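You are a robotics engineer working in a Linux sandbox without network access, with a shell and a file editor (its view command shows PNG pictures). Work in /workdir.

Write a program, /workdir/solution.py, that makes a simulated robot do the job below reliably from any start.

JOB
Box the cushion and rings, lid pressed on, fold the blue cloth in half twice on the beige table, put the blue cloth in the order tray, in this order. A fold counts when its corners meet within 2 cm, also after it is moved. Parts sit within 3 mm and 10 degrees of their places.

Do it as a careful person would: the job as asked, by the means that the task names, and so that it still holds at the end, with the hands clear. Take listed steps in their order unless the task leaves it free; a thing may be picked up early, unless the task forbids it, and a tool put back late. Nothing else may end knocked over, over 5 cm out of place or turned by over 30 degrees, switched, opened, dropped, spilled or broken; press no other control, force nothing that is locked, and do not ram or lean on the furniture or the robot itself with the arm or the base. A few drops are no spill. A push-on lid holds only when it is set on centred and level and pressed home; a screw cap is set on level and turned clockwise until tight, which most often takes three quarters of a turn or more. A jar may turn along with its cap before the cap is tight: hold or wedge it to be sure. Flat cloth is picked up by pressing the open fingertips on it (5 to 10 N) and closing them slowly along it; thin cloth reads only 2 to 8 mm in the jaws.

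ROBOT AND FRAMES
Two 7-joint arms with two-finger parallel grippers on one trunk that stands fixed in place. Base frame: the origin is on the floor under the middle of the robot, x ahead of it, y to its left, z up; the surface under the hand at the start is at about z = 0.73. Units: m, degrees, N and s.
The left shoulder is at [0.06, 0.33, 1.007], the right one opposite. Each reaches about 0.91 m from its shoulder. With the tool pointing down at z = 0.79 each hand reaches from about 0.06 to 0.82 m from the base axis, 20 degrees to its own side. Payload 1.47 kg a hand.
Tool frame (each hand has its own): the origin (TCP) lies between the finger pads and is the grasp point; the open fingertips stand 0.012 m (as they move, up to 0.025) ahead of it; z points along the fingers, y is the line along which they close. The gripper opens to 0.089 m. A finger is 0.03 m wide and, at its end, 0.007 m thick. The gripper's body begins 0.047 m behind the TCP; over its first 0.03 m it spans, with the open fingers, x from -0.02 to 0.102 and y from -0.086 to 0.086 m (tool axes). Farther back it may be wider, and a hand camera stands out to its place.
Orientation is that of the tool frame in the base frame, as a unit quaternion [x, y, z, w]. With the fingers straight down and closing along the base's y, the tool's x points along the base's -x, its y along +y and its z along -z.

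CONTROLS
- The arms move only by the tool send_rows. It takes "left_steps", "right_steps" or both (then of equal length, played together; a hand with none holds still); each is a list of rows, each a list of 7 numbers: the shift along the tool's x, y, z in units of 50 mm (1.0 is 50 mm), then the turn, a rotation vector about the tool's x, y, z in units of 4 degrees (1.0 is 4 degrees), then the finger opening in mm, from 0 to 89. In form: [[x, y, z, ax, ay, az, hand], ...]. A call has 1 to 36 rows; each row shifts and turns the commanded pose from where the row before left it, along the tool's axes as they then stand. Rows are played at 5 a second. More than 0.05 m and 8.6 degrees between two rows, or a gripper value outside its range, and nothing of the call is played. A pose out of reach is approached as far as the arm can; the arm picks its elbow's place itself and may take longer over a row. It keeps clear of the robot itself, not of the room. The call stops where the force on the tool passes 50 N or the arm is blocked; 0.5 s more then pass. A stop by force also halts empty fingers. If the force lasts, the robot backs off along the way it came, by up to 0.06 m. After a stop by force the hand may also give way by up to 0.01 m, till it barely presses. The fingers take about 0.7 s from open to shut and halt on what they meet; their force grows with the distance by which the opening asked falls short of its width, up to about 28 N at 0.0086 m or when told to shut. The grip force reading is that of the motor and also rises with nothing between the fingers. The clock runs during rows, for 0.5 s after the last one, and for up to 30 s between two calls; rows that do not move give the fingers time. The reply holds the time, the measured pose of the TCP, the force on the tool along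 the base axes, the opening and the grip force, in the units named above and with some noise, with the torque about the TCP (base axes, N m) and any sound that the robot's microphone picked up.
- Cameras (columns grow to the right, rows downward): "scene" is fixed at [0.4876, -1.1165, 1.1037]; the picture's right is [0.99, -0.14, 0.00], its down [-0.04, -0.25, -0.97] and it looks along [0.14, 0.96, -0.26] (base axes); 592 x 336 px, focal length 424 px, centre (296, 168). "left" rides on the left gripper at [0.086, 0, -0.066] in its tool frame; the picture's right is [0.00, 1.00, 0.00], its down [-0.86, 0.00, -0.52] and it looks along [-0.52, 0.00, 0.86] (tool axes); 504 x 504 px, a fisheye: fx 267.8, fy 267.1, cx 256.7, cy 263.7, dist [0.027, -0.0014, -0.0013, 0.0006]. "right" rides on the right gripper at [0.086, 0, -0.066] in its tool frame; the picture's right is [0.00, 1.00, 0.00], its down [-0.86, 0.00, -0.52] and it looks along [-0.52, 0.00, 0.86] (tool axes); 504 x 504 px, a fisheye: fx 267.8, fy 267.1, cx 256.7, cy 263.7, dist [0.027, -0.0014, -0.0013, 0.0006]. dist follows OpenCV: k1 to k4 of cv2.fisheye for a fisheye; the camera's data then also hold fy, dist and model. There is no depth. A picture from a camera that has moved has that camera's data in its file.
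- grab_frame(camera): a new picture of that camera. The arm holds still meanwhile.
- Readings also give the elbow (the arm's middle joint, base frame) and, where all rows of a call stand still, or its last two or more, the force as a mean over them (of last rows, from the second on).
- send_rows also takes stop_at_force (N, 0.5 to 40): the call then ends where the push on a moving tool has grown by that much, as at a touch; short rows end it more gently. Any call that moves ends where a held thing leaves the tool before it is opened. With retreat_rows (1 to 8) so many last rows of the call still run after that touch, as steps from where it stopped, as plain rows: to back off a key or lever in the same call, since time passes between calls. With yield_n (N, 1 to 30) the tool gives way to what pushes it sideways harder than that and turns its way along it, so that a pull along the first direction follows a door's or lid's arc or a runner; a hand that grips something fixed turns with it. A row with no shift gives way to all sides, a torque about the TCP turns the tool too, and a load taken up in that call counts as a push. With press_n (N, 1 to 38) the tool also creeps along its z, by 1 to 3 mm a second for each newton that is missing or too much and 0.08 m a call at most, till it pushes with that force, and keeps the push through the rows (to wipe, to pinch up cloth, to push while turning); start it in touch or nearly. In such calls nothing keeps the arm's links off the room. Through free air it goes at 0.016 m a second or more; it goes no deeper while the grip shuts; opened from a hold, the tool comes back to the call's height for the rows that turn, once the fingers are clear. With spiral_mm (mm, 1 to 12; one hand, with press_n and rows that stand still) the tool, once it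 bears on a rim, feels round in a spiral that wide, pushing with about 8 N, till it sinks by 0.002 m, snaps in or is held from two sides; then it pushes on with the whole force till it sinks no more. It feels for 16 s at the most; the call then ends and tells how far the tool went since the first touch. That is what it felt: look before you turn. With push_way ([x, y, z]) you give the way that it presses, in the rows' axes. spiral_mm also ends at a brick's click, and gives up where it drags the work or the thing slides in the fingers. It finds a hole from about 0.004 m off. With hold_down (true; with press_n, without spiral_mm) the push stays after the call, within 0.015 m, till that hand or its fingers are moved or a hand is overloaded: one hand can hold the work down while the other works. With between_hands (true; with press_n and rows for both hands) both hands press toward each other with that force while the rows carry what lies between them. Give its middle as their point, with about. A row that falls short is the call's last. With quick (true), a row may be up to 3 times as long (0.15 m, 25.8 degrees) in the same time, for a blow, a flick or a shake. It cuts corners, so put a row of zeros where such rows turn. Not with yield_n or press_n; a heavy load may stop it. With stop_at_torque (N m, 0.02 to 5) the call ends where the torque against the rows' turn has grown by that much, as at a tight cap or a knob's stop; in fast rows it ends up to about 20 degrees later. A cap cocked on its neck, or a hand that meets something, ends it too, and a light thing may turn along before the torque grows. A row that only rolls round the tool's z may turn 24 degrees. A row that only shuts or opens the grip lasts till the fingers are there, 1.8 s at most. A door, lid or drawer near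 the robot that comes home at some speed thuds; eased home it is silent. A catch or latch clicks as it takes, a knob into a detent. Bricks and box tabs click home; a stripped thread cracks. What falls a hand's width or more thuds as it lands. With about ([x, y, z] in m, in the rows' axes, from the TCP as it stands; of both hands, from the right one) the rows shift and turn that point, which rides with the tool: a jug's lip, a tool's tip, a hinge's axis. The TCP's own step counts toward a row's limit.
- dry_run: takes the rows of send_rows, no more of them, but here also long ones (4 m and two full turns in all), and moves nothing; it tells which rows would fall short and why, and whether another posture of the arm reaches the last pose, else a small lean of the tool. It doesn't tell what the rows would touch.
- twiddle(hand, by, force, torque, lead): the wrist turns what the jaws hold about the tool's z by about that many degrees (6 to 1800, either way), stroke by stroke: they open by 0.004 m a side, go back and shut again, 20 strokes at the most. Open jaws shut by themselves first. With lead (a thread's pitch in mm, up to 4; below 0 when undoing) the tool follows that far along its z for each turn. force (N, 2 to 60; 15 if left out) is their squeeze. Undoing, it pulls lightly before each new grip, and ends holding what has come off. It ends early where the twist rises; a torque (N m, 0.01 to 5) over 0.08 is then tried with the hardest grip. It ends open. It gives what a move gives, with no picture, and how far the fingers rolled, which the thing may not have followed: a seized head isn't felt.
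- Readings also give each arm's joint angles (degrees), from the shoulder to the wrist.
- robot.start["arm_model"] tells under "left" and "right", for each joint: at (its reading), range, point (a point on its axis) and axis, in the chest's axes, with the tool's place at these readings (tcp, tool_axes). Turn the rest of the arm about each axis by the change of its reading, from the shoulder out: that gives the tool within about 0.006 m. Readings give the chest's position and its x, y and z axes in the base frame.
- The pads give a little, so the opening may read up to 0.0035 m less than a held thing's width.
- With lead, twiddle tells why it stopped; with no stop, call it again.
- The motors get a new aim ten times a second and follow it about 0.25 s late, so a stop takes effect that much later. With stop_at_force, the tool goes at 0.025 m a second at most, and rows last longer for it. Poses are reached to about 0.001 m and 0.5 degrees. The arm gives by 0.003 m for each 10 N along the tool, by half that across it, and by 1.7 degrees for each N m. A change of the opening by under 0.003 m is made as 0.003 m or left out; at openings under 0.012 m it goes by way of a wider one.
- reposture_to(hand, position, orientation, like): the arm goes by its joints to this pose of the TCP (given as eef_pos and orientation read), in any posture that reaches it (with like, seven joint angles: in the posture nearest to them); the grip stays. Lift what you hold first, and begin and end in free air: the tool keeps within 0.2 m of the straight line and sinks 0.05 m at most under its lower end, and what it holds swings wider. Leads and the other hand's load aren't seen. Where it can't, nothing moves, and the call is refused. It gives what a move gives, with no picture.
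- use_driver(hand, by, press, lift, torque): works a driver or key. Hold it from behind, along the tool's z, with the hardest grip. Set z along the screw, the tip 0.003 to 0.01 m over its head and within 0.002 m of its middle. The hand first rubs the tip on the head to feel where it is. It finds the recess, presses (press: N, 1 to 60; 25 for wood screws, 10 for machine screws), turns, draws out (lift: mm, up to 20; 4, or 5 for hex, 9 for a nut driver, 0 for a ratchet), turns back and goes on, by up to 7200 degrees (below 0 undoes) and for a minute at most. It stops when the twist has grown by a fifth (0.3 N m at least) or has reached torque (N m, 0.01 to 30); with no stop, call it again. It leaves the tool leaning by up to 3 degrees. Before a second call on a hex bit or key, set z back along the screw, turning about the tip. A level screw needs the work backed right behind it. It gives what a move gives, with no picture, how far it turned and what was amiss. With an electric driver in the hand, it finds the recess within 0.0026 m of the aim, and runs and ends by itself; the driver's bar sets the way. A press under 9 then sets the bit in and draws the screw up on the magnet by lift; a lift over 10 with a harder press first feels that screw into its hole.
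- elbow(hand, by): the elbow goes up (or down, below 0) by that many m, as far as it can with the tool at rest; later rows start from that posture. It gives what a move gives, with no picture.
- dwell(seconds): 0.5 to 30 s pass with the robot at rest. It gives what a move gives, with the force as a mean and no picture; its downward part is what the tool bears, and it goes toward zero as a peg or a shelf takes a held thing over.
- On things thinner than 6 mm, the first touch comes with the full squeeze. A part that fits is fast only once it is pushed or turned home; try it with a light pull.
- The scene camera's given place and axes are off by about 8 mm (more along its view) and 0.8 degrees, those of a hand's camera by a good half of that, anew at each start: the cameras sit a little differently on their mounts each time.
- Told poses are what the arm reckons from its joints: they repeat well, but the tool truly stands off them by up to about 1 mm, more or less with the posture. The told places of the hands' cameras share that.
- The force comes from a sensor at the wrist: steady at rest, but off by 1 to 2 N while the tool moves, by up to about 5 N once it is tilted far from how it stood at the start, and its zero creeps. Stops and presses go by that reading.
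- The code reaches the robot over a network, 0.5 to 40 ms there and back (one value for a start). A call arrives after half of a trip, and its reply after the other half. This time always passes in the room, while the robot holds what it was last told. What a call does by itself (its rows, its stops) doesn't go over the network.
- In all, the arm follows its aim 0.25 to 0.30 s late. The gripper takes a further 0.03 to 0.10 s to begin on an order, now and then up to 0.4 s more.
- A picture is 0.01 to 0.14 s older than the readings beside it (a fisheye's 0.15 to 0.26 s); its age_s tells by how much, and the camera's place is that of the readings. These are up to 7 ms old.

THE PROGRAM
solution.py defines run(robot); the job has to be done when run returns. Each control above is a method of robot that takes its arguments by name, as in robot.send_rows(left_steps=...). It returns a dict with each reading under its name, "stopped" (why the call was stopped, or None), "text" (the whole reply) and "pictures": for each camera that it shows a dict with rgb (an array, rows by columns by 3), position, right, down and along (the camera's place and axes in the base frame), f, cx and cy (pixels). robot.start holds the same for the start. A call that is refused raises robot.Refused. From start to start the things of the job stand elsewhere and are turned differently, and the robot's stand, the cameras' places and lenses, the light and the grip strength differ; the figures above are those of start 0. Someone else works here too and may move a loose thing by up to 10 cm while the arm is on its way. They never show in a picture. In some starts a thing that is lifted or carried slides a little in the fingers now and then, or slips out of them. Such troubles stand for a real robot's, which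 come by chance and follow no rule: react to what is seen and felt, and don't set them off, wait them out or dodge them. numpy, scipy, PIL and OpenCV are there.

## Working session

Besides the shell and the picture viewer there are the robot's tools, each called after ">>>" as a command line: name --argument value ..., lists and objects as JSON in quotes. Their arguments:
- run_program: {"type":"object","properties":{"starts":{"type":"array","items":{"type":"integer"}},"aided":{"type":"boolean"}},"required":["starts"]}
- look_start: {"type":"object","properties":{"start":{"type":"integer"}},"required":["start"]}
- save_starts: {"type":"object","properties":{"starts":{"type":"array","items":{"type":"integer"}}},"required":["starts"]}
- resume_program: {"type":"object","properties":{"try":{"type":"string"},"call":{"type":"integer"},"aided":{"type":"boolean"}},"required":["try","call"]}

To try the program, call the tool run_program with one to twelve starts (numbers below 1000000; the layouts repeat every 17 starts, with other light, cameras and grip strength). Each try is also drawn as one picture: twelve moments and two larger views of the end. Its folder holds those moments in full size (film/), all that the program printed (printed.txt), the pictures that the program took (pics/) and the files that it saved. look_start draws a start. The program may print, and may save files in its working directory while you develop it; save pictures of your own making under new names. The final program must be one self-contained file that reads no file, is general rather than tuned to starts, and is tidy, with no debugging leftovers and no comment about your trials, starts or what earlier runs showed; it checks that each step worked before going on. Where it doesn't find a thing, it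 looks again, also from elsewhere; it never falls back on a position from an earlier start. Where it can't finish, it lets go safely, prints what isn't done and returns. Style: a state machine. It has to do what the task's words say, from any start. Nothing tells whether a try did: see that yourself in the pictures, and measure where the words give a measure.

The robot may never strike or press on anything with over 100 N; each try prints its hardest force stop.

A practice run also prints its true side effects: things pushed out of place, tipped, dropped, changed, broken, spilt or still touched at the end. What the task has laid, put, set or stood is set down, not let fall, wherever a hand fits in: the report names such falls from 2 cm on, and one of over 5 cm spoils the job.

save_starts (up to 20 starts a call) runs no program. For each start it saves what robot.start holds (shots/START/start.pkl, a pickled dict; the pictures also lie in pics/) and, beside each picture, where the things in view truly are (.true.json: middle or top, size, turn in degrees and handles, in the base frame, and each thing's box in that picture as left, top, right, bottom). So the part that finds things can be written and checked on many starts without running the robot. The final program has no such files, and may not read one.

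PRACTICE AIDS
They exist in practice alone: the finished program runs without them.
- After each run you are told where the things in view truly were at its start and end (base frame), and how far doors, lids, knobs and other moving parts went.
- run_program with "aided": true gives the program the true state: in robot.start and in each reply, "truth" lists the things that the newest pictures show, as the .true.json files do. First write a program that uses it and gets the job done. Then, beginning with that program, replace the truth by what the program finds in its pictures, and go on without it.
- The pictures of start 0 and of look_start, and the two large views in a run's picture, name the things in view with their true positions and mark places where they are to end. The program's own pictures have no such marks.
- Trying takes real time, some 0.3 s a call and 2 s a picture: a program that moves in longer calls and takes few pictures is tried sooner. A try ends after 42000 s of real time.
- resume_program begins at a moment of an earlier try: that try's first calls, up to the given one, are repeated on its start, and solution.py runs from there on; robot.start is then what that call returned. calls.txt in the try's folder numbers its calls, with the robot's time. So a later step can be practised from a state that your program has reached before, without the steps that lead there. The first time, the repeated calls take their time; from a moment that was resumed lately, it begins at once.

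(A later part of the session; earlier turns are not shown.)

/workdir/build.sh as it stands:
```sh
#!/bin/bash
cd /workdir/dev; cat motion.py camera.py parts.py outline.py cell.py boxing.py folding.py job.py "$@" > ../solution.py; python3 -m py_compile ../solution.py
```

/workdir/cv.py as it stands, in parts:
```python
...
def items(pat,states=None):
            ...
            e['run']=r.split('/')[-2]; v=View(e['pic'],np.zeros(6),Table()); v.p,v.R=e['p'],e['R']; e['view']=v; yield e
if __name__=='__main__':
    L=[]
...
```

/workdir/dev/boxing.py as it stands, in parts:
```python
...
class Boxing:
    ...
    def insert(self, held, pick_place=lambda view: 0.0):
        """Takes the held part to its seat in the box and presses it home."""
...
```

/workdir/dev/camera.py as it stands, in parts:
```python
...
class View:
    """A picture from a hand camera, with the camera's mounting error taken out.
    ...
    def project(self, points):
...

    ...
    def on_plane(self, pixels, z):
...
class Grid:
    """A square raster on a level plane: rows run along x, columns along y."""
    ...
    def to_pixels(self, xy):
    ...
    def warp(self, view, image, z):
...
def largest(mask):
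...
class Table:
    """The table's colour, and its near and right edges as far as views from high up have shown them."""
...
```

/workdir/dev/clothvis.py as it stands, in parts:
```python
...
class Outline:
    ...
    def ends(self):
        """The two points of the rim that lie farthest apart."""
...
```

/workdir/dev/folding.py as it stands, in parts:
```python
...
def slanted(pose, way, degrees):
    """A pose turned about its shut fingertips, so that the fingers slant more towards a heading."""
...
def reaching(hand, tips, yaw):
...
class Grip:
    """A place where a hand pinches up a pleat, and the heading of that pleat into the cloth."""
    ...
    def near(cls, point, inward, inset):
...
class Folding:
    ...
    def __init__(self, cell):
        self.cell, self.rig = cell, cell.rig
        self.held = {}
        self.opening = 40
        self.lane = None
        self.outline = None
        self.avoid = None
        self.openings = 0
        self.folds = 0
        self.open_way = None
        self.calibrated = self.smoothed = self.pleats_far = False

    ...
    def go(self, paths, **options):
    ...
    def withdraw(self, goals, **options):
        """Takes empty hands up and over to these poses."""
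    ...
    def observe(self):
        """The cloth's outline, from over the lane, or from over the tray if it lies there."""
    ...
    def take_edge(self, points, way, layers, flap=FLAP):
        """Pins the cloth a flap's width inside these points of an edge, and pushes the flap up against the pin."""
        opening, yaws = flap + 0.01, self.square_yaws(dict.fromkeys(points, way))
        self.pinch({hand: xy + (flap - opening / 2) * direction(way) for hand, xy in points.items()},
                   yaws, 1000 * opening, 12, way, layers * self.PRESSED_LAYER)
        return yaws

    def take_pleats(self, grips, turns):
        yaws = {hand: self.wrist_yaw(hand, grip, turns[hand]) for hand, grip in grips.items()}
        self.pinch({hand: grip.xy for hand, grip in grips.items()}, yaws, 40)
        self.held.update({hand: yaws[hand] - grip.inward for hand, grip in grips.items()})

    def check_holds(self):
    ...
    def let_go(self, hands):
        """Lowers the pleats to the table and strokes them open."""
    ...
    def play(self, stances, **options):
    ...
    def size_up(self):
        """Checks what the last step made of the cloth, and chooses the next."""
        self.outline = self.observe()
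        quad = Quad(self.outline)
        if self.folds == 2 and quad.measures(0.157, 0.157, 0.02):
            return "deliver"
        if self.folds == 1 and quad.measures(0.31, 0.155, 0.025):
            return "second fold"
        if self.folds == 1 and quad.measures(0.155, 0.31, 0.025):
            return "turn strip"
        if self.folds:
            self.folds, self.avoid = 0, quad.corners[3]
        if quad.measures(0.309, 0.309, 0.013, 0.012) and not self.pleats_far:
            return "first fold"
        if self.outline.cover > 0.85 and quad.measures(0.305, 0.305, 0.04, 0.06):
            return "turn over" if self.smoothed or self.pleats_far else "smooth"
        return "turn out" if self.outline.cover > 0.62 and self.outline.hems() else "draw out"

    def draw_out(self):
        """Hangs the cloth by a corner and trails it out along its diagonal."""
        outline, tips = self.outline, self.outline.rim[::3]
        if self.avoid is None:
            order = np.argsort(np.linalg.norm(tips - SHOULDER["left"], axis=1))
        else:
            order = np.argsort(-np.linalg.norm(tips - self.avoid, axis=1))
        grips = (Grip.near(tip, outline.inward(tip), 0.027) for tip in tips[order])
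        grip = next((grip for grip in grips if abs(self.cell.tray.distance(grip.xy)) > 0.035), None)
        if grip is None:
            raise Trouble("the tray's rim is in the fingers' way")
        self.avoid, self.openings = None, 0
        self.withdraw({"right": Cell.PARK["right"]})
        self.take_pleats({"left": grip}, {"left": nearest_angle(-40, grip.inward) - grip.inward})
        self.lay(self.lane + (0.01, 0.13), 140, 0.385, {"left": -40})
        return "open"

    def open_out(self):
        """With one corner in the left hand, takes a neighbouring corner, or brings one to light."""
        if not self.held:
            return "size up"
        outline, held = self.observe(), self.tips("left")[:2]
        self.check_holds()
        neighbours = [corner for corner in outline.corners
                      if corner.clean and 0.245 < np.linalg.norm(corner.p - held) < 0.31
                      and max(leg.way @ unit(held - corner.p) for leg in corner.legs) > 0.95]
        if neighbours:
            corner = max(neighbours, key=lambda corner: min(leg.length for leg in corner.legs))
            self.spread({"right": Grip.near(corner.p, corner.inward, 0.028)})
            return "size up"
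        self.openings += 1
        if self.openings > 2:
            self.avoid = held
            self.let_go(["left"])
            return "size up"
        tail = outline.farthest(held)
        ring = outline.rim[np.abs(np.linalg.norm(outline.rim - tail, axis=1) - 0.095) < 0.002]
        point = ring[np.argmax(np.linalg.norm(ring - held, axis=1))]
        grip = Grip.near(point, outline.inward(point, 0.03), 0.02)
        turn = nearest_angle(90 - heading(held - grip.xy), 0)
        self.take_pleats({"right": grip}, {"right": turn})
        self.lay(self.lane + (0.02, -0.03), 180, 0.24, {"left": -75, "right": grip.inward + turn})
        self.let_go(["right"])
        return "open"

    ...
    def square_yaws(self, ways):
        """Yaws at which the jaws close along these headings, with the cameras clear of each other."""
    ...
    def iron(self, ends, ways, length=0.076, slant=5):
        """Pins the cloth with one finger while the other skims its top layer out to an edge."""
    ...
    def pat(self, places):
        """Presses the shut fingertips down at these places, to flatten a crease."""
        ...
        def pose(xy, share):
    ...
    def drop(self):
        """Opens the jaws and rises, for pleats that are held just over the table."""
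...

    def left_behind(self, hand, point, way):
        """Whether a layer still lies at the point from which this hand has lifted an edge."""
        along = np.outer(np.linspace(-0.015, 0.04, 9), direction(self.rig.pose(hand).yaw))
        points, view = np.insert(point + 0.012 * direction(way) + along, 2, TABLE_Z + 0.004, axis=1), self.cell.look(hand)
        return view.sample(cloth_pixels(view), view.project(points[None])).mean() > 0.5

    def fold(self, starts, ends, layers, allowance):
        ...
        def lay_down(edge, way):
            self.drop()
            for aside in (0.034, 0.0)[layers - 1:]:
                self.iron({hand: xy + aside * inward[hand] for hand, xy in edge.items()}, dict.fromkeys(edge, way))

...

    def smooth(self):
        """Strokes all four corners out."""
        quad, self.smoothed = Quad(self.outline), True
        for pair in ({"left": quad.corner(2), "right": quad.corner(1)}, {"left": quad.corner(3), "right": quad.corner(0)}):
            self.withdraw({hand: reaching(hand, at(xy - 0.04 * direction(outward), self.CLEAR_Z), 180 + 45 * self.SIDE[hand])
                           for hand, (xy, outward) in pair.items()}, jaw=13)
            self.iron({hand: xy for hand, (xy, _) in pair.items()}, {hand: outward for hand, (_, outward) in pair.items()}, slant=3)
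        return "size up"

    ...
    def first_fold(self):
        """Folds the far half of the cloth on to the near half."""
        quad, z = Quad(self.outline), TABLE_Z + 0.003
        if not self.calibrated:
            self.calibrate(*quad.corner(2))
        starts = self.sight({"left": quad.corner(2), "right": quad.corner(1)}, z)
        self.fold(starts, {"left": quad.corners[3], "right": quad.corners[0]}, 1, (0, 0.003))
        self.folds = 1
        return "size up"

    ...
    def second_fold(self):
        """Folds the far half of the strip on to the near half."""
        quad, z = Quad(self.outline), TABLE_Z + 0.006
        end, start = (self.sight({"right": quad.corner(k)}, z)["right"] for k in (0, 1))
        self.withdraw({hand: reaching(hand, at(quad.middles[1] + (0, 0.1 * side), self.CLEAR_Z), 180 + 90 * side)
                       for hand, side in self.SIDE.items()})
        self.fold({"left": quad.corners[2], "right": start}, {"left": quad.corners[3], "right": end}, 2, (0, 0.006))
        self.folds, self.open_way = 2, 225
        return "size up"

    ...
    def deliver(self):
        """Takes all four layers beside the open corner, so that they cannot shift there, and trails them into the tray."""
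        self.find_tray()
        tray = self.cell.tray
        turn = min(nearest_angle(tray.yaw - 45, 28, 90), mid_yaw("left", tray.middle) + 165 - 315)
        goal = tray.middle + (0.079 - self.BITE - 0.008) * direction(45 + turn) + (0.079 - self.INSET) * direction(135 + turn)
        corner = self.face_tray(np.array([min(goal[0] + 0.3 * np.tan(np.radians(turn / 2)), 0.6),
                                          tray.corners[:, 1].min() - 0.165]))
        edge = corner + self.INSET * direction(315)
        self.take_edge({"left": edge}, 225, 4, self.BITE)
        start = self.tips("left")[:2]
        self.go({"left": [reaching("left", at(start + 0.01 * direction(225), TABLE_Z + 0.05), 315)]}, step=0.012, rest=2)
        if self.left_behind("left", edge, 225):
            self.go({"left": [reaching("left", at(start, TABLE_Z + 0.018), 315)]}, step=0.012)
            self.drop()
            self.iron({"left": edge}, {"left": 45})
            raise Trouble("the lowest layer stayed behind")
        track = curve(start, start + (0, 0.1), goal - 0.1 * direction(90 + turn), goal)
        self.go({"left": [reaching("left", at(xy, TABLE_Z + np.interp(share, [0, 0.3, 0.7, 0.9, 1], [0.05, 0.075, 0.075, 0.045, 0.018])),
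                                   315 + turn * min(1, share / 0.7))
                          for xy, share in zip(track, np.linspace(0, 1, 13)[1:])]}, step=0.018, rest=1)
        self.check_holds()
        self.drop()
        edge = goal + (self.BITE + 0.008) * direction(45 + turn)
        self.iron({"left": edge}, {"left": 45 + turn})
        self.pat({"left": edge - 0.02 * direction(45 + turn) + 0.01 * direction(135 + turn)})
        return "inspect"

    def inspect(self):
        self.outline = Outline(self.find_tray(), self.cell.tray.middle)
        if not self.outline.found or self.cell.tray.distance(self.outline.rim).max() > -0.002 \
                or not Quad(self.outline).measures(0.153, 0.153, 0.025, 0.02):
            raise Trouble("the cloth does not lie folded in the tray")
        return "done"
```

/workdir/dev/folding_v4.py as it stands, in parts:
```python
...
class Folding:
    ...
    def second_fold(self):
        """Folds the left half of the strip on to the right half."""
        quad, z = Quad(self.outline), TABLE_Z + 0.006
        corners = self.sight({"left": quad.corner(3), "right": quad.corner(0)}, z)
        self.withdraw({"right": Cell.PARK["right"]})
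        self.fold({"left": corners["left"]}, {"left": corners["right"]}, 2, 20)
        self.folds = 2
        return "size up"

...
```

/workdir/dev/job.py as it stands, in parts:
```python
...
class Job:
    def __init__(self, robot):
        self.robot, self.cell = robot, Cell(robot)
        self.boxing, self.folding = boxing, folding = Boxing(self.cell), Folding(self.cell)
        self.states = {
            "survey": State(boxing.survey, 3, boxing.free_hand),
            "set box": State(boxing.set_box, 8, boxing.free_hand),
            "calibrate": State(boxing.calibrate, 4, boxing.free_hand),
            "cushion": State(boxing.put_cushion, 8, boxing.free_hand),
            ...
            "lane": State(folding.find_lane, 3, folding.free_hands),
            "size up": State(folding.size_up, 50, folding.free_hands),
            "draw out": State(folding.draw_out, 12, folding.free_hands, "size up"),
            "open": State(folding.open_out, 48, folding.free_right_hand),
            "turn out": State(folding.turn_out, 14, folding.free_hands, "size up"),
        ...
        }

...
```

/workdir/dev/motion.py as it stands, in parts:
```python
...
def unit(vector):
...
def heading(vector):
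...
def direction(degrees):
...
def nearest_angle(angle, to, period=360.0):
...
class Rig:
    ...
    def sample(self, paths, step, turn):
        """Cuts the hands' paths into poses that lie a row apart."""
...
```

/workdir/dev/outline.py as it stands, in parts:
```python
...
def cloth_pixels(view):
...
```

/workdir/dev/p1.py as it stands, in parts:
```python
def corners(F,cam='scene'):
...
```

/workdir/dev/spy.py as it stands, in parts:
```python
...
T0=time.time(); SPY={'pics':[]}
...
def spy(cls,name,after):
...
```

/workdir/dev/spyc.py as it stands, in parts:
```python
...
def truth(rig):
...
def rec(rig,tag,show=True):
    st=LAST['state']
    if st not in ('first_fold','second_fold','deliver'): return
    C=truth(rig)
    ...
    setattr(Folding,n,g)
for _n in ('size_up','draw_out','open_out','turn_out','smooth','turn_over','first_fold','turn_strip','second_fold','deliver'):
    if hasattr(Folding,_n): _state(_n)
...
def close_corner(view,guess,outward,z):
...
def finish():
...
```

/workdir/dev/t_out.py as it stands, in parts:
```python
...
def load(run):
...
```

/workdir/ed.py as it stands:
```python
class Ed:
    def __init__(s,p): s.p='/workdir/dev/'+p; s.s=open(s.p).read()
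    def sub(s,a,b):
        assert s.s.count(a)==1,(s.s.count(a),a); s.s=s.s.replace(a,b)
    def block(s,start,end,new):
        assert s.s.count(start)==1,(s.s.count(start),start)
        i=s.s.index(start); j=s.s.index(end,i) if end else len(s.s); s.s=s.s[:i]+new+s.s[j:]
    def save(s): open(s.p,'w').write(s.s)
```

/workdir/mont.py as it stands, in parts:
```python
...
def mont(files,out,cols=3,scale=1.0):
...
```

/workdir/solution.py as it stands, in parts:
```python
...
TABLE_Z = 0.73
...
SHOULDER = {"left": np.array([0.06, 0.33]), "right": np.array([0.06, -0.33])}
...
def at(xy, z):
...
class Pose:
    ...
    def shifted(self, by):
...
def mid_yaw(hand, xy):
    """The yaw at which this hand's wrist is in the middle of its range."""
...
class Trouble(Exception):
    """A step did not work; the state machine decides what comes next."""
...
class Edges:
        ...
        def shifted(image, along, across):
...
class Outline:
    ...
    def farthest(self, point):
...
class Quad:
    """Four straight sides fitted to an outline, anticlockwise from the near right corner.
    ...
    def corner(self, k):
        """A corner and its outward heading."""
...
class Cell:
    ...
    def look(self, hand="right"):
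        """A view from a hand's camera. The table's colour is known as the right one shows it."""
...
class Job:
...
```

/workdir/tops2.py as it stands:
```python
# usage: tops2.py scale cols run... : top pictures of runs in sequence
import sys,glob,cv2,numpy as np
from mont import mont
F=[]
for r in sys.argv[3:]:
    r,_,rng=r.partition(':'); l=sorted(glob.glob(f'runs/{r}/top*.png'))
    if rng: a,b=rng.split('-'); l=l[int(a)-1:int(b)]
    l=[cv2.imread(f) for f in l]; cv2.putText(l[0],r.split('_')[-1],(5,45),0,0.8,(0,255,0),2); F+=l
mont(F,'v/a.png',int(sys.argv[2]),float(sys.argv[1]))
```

View /workdir/v/a.png

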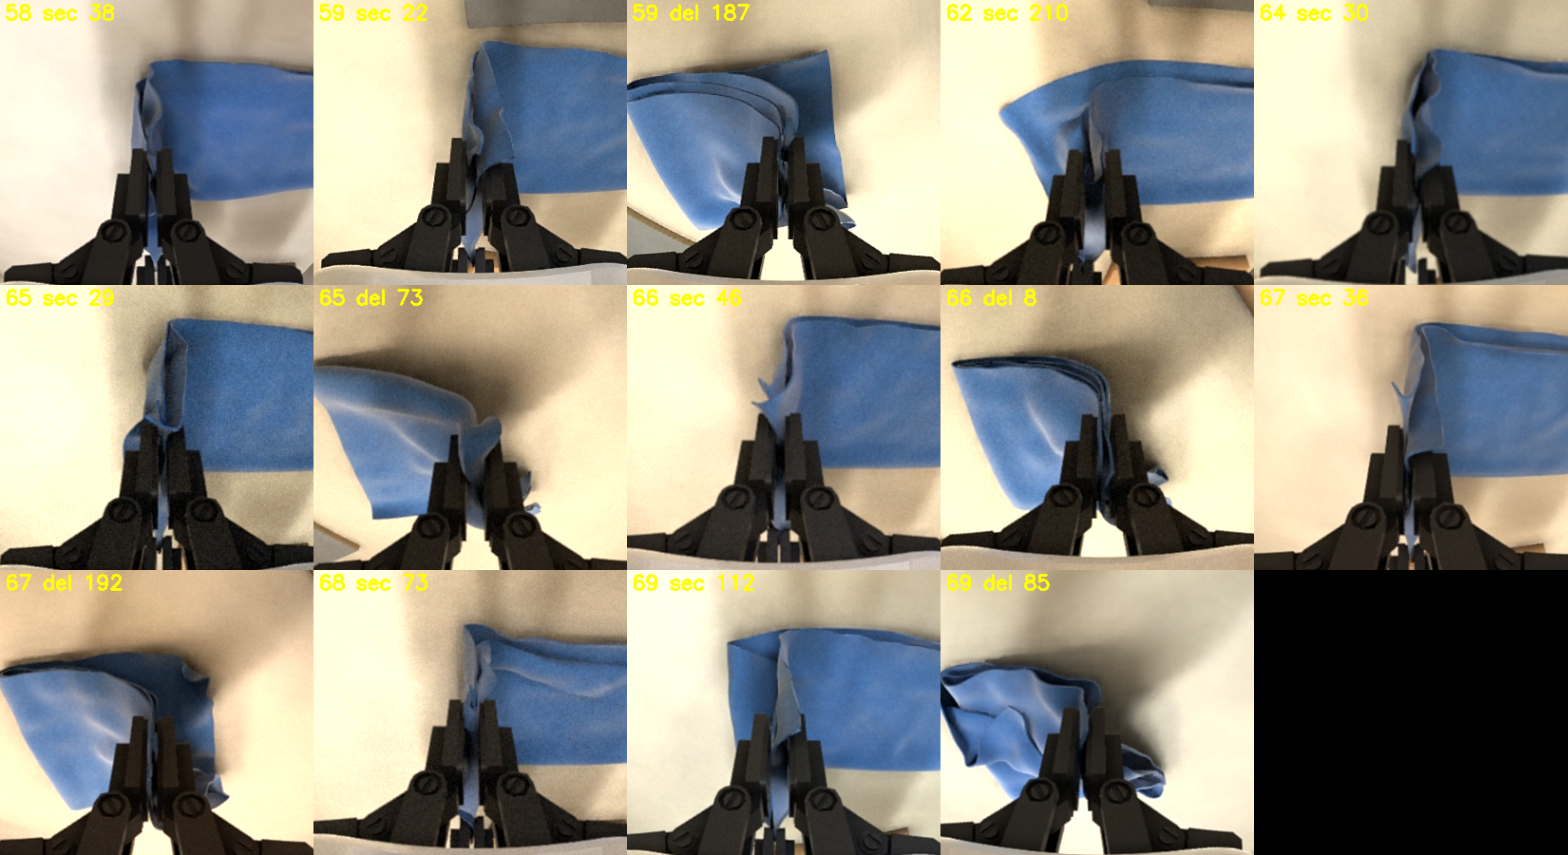

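```bash
cd /workdir && cat > lb2.py <<'EOF'
import sys,glob,pickle,numpy as np,cv2
for f in ('motion','camera','parts','outline'): exec(open(f'/workdir/dev/{f}.py').read())
for r in sorted(glob.glob(f'runs/{sys.argv[1]}*')):
    R=pickle.load(open(r+'/rec.pkl','rb')); P=pickle.load(open(r+'/spy.pkl','rb'))
    for i,e in enumerate(R):
        if e['tag']=='pinched' and e['state'] in ('second_fold','deliver'):
            nxt=R[i+1] if i+1<len(R) else None
            for p in P:
                if p[1]!='scene' and nxt and e['t']<p[0]<nxt['t']:
                    v=View(p[2],np.zeros(6),Table()); Rt=v.R@np.array([[0,1,0],[-.857,0,-.515],[-.515,0,.857]])
                    tip=v.p+Rt@(np.array([0,0,0.025])-[0.086,0,-0.066])
                    way=225 if e['state']=='deliver' else nearest_angle(heading(Rt[:,1]),180,180)
                    back=np.arange(0.0,0.06,0.005); along=np.linspace(0.01,0.04,7)
                    pts=tip[:2]-back[:,None,None]*direction(way)+along[None,:,None]*unit(Rt[:2,0])
                    s=v.sample(cloth_pixels(v),v.project(np.insert(pts,2,0.734,axis=2))).mean(1)
                    C=nxt['C']; d=max(np.linalg.norm((a-b)[:2]) for a in C for b in C)
                    print(r[-2:],e['state'][:3],'%3.0f'%(d*1000),'z%.0f'%((tip[2]-.73)*1000),(s*9.9).astype(int))
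EOF
python3 lb2.py 097; python3 tops2.py 0.7 4 097_start61:11-14 097_start59:3-10
```

```text
58 sec  38 z90 [4 2 2 0 0 0 0 0 0 0 0 0]
59 sec  22 z89 [5 3 0 0 0 0 0 0 0 0 0 0]
59 del 187 z51 [7 8 8 8 9 7 0 0 0 0 0 0]
62 sec 210 z90 [2 2 2 1 1 0 0 0 0 0 0 0]
64 sec  30 z90 [1 0 0 0 0 0 0 0 0 0 0 0]
65 sec  29 z90 [6 0 0 0 0 0 0 0 0 0 0 0]
65 del  73 z51 [0 0 0 0 0 0 0 0 0 0 0 0]
66 sec  46 z90 [9 8 0 0 0 0 0 0 0 0 0 0]
66 del   8 z49 [2 1 0 0 0 0 0 0 0 0 0 0]
67 sec  36 z90 [5 0 0 0 0 0 0 0 0 0 0 0]
67 del 192 z51 [2 2 2 1 0 0 0 0 0 0 0 0]
68 sec  73 z90 [5 5 0 0 0 0 0 0 0 0 0 0]
69 sec 112 z90 [4 4 4 4 2 2 2 2 1 1 0 0]
69 del  85 z50 [0 0 0 0 0 0 0 0 0 0 0 0]
```

View /workdir/v/a.png

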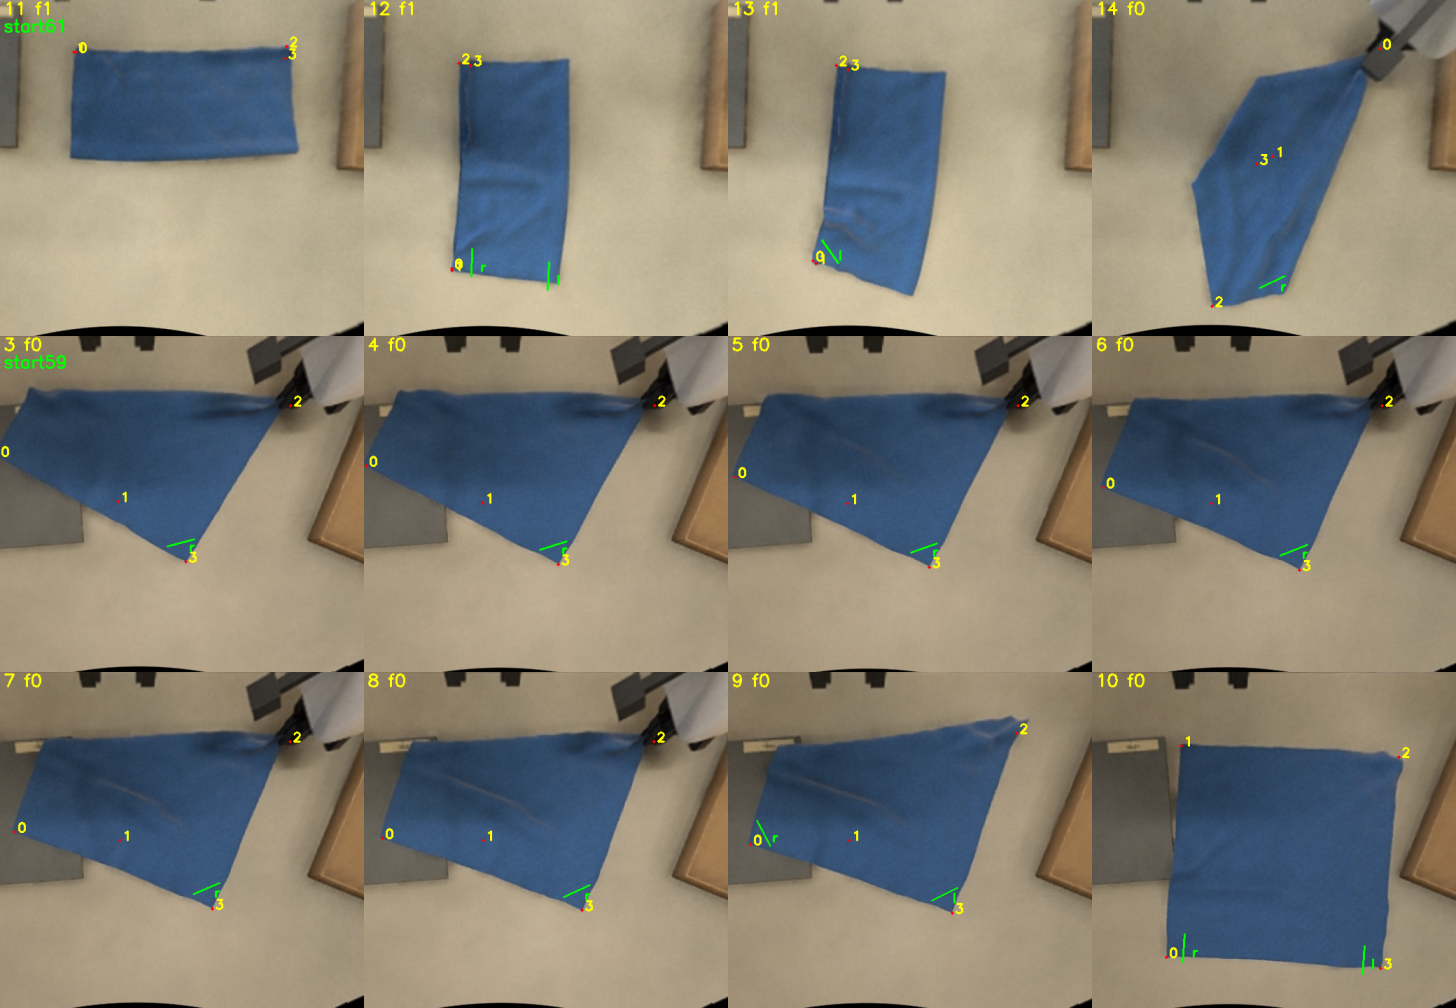

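```bash
cd /workdir && sed -i 's/along=np.linspace(0.01,0.04,7)/along=np.linspace(-0.04,0.03,15)/' lb2.py && python3 lb2.py 097; python3 lb2.py 096;  python3 lb2.py 095
```

```text
58 sec  38 z90 [8 6 7 4 4 1 0 0 0 0 0 0]
59 sec  22 z89 [9 7 2 0 0 0 0 0 0 0 0 0]
59 del 187 z51 [8 7 6 9 9 9 5 2 0 0 0 0]
62 sec 210 z90 [7 7 7 7 7 6 6 6 5 5 5 5]
64 sec  30 z90 [5 4 2 0 0 0 0 0 0 0 0 0]
65 sec  29 z90 [8 5 4 2 0 0 0 0 0 0 0 0]
65 del  73 z51 [2 2 2 3 0 0 0 0 0 0 0 0]
66 sec  46 z90 [9 9 5 4 3 1 0 0 0 0 0 0]
66 del   8 z49 [7 7 0 0 0 0 0 0 0 0 0 0]
67 sec  36 z90 [8 3 2 0 0 0 0 0 0 0 0 0]
67 del 192 z51 [6 5 5 7 6 5 5 3 0 0 0 0]
68 sec  73 z90 [9 4 0 0 0 0 0 0 0 0 0 0]
69 sec 112 z90 [8 6 3 8 7 7 7 7 7 7 6 0]
69 del  85 z50 [1 0 0 0 0 0 0 0 0 0 0 0]
52 del   8 z51 [0 0 0 0 0 0 0 0 0 0 0 0]
```

```bash
cd /workdir && cat > enh2.py <<'EOF'
import sys,glob,pickle,numpy as np,cv2
from cv import *
for f in ('parts','outline'): exec(open(f'/workdir/dev/{f}.py').read())
def ridges(view,centre,z,half=0.12):
    g=Grid(centre,half,0.001); m=largest(g.warp(view,cloth_pixels(view),z)>0.5); m=ndimage.binary_fill_holes(m)
    im=np.log(g.warp(view,view.colour[...,1:].sum(2),z)+0.05)
    y,x=np.mgrid[-10:11,-10:11]; R=[]
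    for a in range(0,180,15):
        c,s=direction(a); u,v=c*x+s*y,-s*x+c*y; G=np.exp(-u**2/(2*1.3**2)-v**2/(2*4.**2))
        k=G*(u**2-(G*u**2).sum()/G.sum()); k/=np.abs(k).sum()/2
        R.append(np.abs(cv2.filter2D(im,-1,k)))
    return g,m,np.max(R,0)
if __name__=='__main__':
    L=[]
    for e in items(sys.argv[1],sys.argv[2].split(',')):
        v=e['view']; C=e['C']
        if C is None or np.linalg.norm(C[:,:2]-e['guess'],axis=1).min()>0.04 and e['state']!='tray': continue
        g,m,R=ridges(v,e['guess']-0.06*direction(e['outward']),e['z'])
        o=np.clip(255-R*2500,0,255).astype(np.uint8); o[~m]=200; o=cv2.cvtColor(o,cv2.COLOR_GRAY2BGR)
        for q in C: cv2.circle(o,tuple(int(round(x)) for x in g.to_pixels(v.on_plane(v.project(q),e['z'])[:2])),1,(0,0,255),-1)
        cv2.putText(o,e['run'][-2:]+e['state'][0]+' %d %.3f'%(max(np.linalg.norm((a-b)[:2]) for a in C for b in C)*1000,np.median(R[m])),(5,15),0,0.5,(255,0,0),1); L.append(o)
    print(len(L)); mont(L[:24],'v/a.png',int(sys.argv[3]),float(sys.argv[4]))
EOF
python3 enh2.py 097 square,tray 6 1.05
```

```text
15
```

View /workdir/v/a.png

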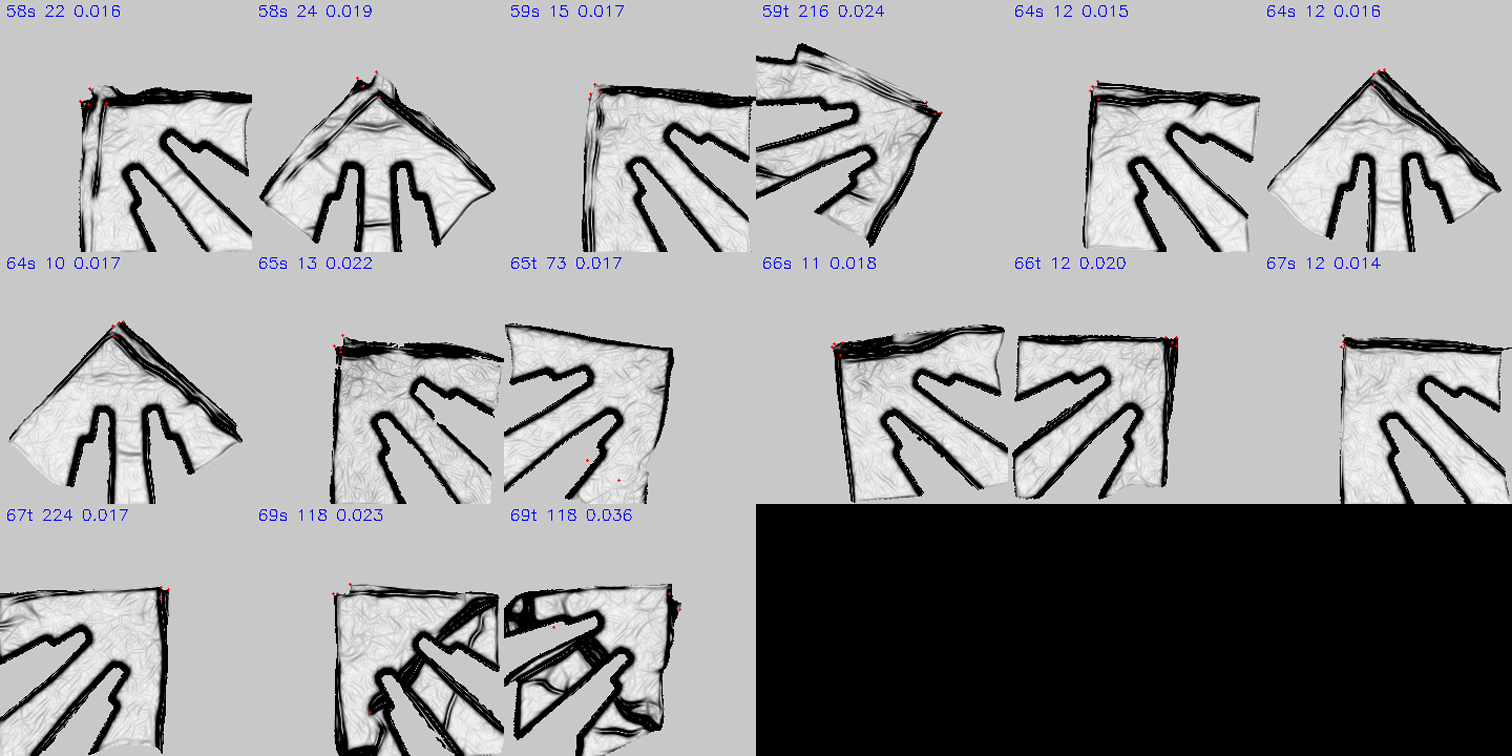

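```bash
cd /workdir && cp dev/folding.py dev/folding_v5.py && python3 - <<'EOF'
from ed import Ed
e=Ed('folding.py')
e.block('    def left_behind(','    def smooth(','''    def check_layers(self, hand, way):
        """Makes sure that no layer lies on the table behind the edge that this hand has lifted."""
        along = np.outer(np.linspace(-0.03, 0.04, 15), direction(self.rig.pose(hand).yaw))
        points = np.insert(self.tips(hand)[:2] - 0.026 * direction(way) + along, 2, TABLE_Z + 0.004, axis=1)
        view = self.cell.look(hand)
        if view.sample(cloth_pixels(view), view.project(points[None])).mean() > 0.25:
            raise Trouble("a layer stayed behind")

    def put_back(self, edge, way):
        """Lays an edge down where it was taken from, and strokes it flat."""
        self.go({hand: [self.rig.pose(hand).shifted(at(xy + self.FLAP * direction(way), TABLE_Z + 0.018) - self.tips(hand))]
                 for hand, xy in edge.items()}, step=0.015)
        self.drop()
        self.iron(edge, dict.fromkeys(edge, way + 180))

    def fold(self, starts, ends, layers, allowance):
        """Takes an edge beside these corners, carries it over on to the opposite corners and strokes it flat.

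        It is laid an allowance off them, for the way that the layers shift in the later steps.
        """
        way, z = heading(sum(ends[hand] - starts[hand] for hand in starts)), TABLE_Z + layers * self.LAYER
        ahead, inward = direction(way), {hand: direction(way + 90 * self.SIDE[hand]) for hand in starts}
        edge = {hand: xy + self.INSET * inward[hand] for hand, xy in starts.items()}
        yaws = self.square_yaws(dict.fromkeys(starts, way))

        def stance(hand, share, height):
            goal = ends[hand] + allowance + self.INSET * inward[hand]
            tips = at(edge[hand] + share * (goal - edge[hand]) + (1 - 2 * share) * self.FLAP * ahead, TABLE_Z + height)
            return slanted(reaching(hand, tips, yaws[hand]), way + 180, share * 12)

        def carry(*track):
            self.play([{hand: stance(hand, *point) for hand in starts} for point in track], step=0.018, rest=2)
            self.check_holds()

        try:
            self.take_edge(edge, way, layers)
            carry((0.12, 0.05), (0.3, 0.09))
            self.check_layers("right", way)
        except Trouble:
            if self.held:
                self.put_back(edge, way)
            raise
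        carry((0.5, 0.112), (0.72, 0.093))
        if layers == 1:
            for hand in starts:
                seen = close_corner(self.cell.look(hand), ends[hand], way - 45 * self.SIDE[hand], z)
                ends[hand] = ends[hand] if seen is None else seen
        carry((0.9, 0.052), (1, 0.028), (1, z - TABLE_Z + 0.012))
        self.drop()
        for aside in (0.034, 0.0)[layers - 1:]:
            self.iron({hand: xy + allowance + (self.INSET + aside) * inward[hand] for hand, xy in ends.items()},
                      dict.fromkeys(ends, way))
        self.pat({hand: xy + 0.018 * inward[hand] - 0.02 * ahead for hand, xy in ends.items()})

''')
e.sub('''                   yaws, 1000 * opening, 12, way, layers * self.PRESSED_LAYER)
        return yaws
''','''                   yaws, 1000 * opening, 12, way, layers * self.PRESSED_LAYER)
''')
e.sub('''        self.take_edge({"left": edge}, 225, 4, self.BITE)
        start = self.tips("left")[:2]
        self.go({"left": [reaching("left", at(start + 0.01 * direction(225), TABLE_Z + 0.05), 315)]}, step=0.012, rest=2)
        if self.left_behind("left", edge, 225):
            self.go({"left": [reaching("left", at(start, TABLE_Z + 0.018), 315)]}, step=0.012)
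            self.drop()
            self.iron({"left": edge}, {"left": 45})
            raise Trouble("the lowest layer stayed behind")
''','''        start = edge + self.BITE * direction(225)
        try:
            self.take_edge({"left": edge}, 225, 4, self.BITE)
            self.go({"left": [reaching("left", at(start + 0.01 * direction(225), TABLE_Z + 0.05), 315)]}, step=0.012, rest=2)
            self.check_layers("left", 225)
        except Trouble:
            if self.held:
                self.put_back({"left": edge}, 225)
            raise
''')
e.sub('''        self.drop()
        edge = goal + (self.BITE''','''        self.drop()
        self.open_way += turn
        edge = goal + (self.BITE''')
e.sub("        self.avoid = None\n        self.openings = 0","        self.openings = 0")
e.sub("            self.folds, self.avoid = 0, quad.corners[3]\n","            self.folds = 0\n            return \"draw out\"\n")
e.sub('''        if self.avoid is None:
            order = np.argsort(np.linalg.norm(tips - SHOULDER["left"], axis=1))
        else:
            order = np.argsort(-np.linalg.norm(tips - self.avoid, axis=1))
        grips = (Grip.near(tip, outline.inward(tip), 0.027) for tip in tips[order])
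''','''        way = heading(SHOULDER["left"] - outline.centre) if self.open_way is None else self.open_way
        grips = (Grip.near(tip, outline.inward(tip), 0.03) for tip in tips[np.argsort(-tips @ direction(way))])
''')
e.sub("        self.avoid, self.openings = None, 0\n","        self.open_way, self.openings = None, 0\n")
e.sub('''        if self.openings > 2:
            self.avoid = held
            self.let_go(["left"])
            return "size up"
        tail = outline.farthest(held)
''','''        tail = outline.farthest(held)
        if self.openings > 2 or np.linalg.norm(tail - held) < 0.25:
            self.open_way = heading(tail - held)
            self.let_go(["left"])
            return "size up"
''')
e.sub("        self.folds = 1\n","        self.folds, self.open_way = 1, 225\n")
e.sub("        self.folds, self.open_way = 2, 225\n","        self.folds = 2\n")
e.sub('''            raise Trouble("the cloth does not lie folded in the tray")''','''            self.folds = 0
            raise Trouble("the cloth does not lie folded in the tray")''')
e.sub('''    def take_pleats(self, grips, turns):''','''    def take_pleats(self, grips, turns, opening=40):''')
e.sub('''for hand, grip in grips.items()}, yaws, 40)''','''for hand, grip in grips.items()}, yaws, opening)''')
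e.sub('''{"left": nearest_angle(-40, grip.inward) - grip.inward})''','''{"left": nearest_angle(-40, grip.inward) - grip.inward}, 34)''')
e.save()
EOF
cat > dev/full.py <<'EOF'
def capped(job,minutes):
    def wrap(st):
        f=st.step
        def g():
            if time.time()-T0>60*minutes:
                for s in job.states.values(): s.tries=0
                raise Trouble('time cap')
            return f()
        st.step=g
    for st in job.states.values(): wrap(st)
def shots(F,h,k,tag,views):
    xy,out=k; LAST['quiet']=True
    for i,(off,z) in enumerate(views):
        LAST['state']=tag+str(i)
        try:
            F.withdraw({h:reaching(h,at(xy+off*direction(out),TABLE_Z+z),nearest_angle(out+180,mid_yaw(h,xy)))},jaw=0,rest=2)
            close_corner(F.cell.look(h),xy,out,TABLE_Z+0.006)
        except Trouble as e: print('shot',e)
    LAST['state']=''; LAST['quiet']=False
def gaps(F):
    C=truth(F.rig); D=np.linalg.norm((C[:,None]-C[None])[...,:2],axis=2)
    return np.sort(D,1)[:,1].max(),D.max()
def extras(job):
    F=job.folding; su=job.states['size up'].step; ins=job.states['inspect'].step
    def size_up():
        n=su(); Q=Quad(F.outline)
        if n=='second fold':
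            for k in (0,1): shots(F,'right',Q.corner(k),'strip',[(-0.01,0.11)])
            if gaps(F)[0]>0.022: print('  trouble: TRUTH strip'); F.folds=0; F.outline=F.observe(); return 'draw out'
            F.outline=F.observe()
        if n=='deliver' and F.open_way==225:
            shots(F,'right',Q.corner(0),'square',[(-0.055,0.07),(-0.01,0.11),(0.02,0.18)])
            F.outline=F.observe()
            if gaps(F)[1]>0.021: print('  trouble: TRUTH square'); F.folds=0; return 'draw out'
        return n
    def inspect():
        try: r=ins()
        finally:
            if F.outline.found:
                Q=Quad(F.outline); shots(F,'left',Q.corner(np.argmax(Q.corners@direction(F.open_way))),'tray',[(-0.055,0.07),(-0.04,0.13)])
        if gaps(F)[1]>0.0205: F.folds=0; raise Trouble('TRUTH tray')
        return r
    job.states['size up'].step=size_up; job.states['inspect'].step=inspect
def run(robot):
    sys.stdout=open('log.txt','w',1)
    job=Job(robot); extras(job); capped(job,90)
    try: job.run()
    finally: finish()
EOF
sed -n '/def size_up/,/def draw_out/p' dev/folding.py; sed -n '/def draw_out/,/def open_out/p' dev/folding.py; grep -n "avoid" dev/folding.py; ./build.sh spy.py spyc.py full.py; python3 -m pyflakes solution.py 2>&1 | head
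```

```text
    def size_up(self):
        """Checks what the last step made of the cloth, and chooses the next."""
        self.outline = self.observe()
        quad = Quad(self.outline)
        if self.folds == 2 and quad.measures(0.157, 0.157, 0.02):
            return "deliver"
        if self.folds == 1 and quad.measures(0.31, 0.155, 0.025):
            return "second fold"
        if self.folds == 1 and quad.measures(0.155, 0.31, 0.025):
            return "turn strip"
        if self.folds:
            self.folds = 0
            return "draw out"
        if quad.measures(0.309, 0.309, 0.013, 0.012) and not self.pleats_far:
            return "first fold"
        if self.outline.cover > 0.85 and quad.measures(0.305, 0.305, 0.04, 0.06):
            return "turn over" if self.smoothed or self.pleats_far else "smooth"
        return "turn out" if self.outline.cover > 0.62 and self.outline.hems() else "draw out"

    def draw_out(self):
    def draw_out(self):
        """Hangs the cloth by a corner and trails it out along its diagonal."""
        outline, tips = self.outline, self.outline.rim[::3]
        way = heading(SHOULDER["left"] - outline.centre) if self.open_way is None else self.open_way
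        grips = (Grip.near(tip, outline.inward(tip), 0.03) for tip in tips[np.argsort(-tips @ direction(way))])
        grip = next((grip for grip in grips if abs(self.cell.tray.distance(grip.xy)) > 0.035), None)
        if grip is None:
            raise Trouble("the tray's rim is in the fingers' way")
        self.open_way, self.openings = None, 0
        self.withdraw({"right": Cell.PARK["right"]})
        self.take_pleats({"left": grip}, {"left": nearest_angle(-40, grip.inward) - grip.inward}, 34)
        self.lay(self.lane + (0.01, 0.13), 140, 0.385, {"left": -40})
        return "open"

    def open_out(self):
python3.13: No module named pyflakes
```

```bash
cd /workdir && python3 - <<'EOF'
from ed import Ed
e=Ed('job.py')
e.sub("folding.size_up, 50","folding.size_up, 150")
e.sub("folding.draw_out, 12","folding.draw_out, 30")
e.sub("folding.open_out, 48","folding.open_out, 120")
for n in ('first_fold','turn_strip','second_fold','deliver','turn_over'): e.sub(f"folding.{n}, 8",f"folding.{n}, 14")
e.save()
EOF
./build.sh spy.py spyc.py full.py; python3 -c "import solution"
```

```text
(no output)
```

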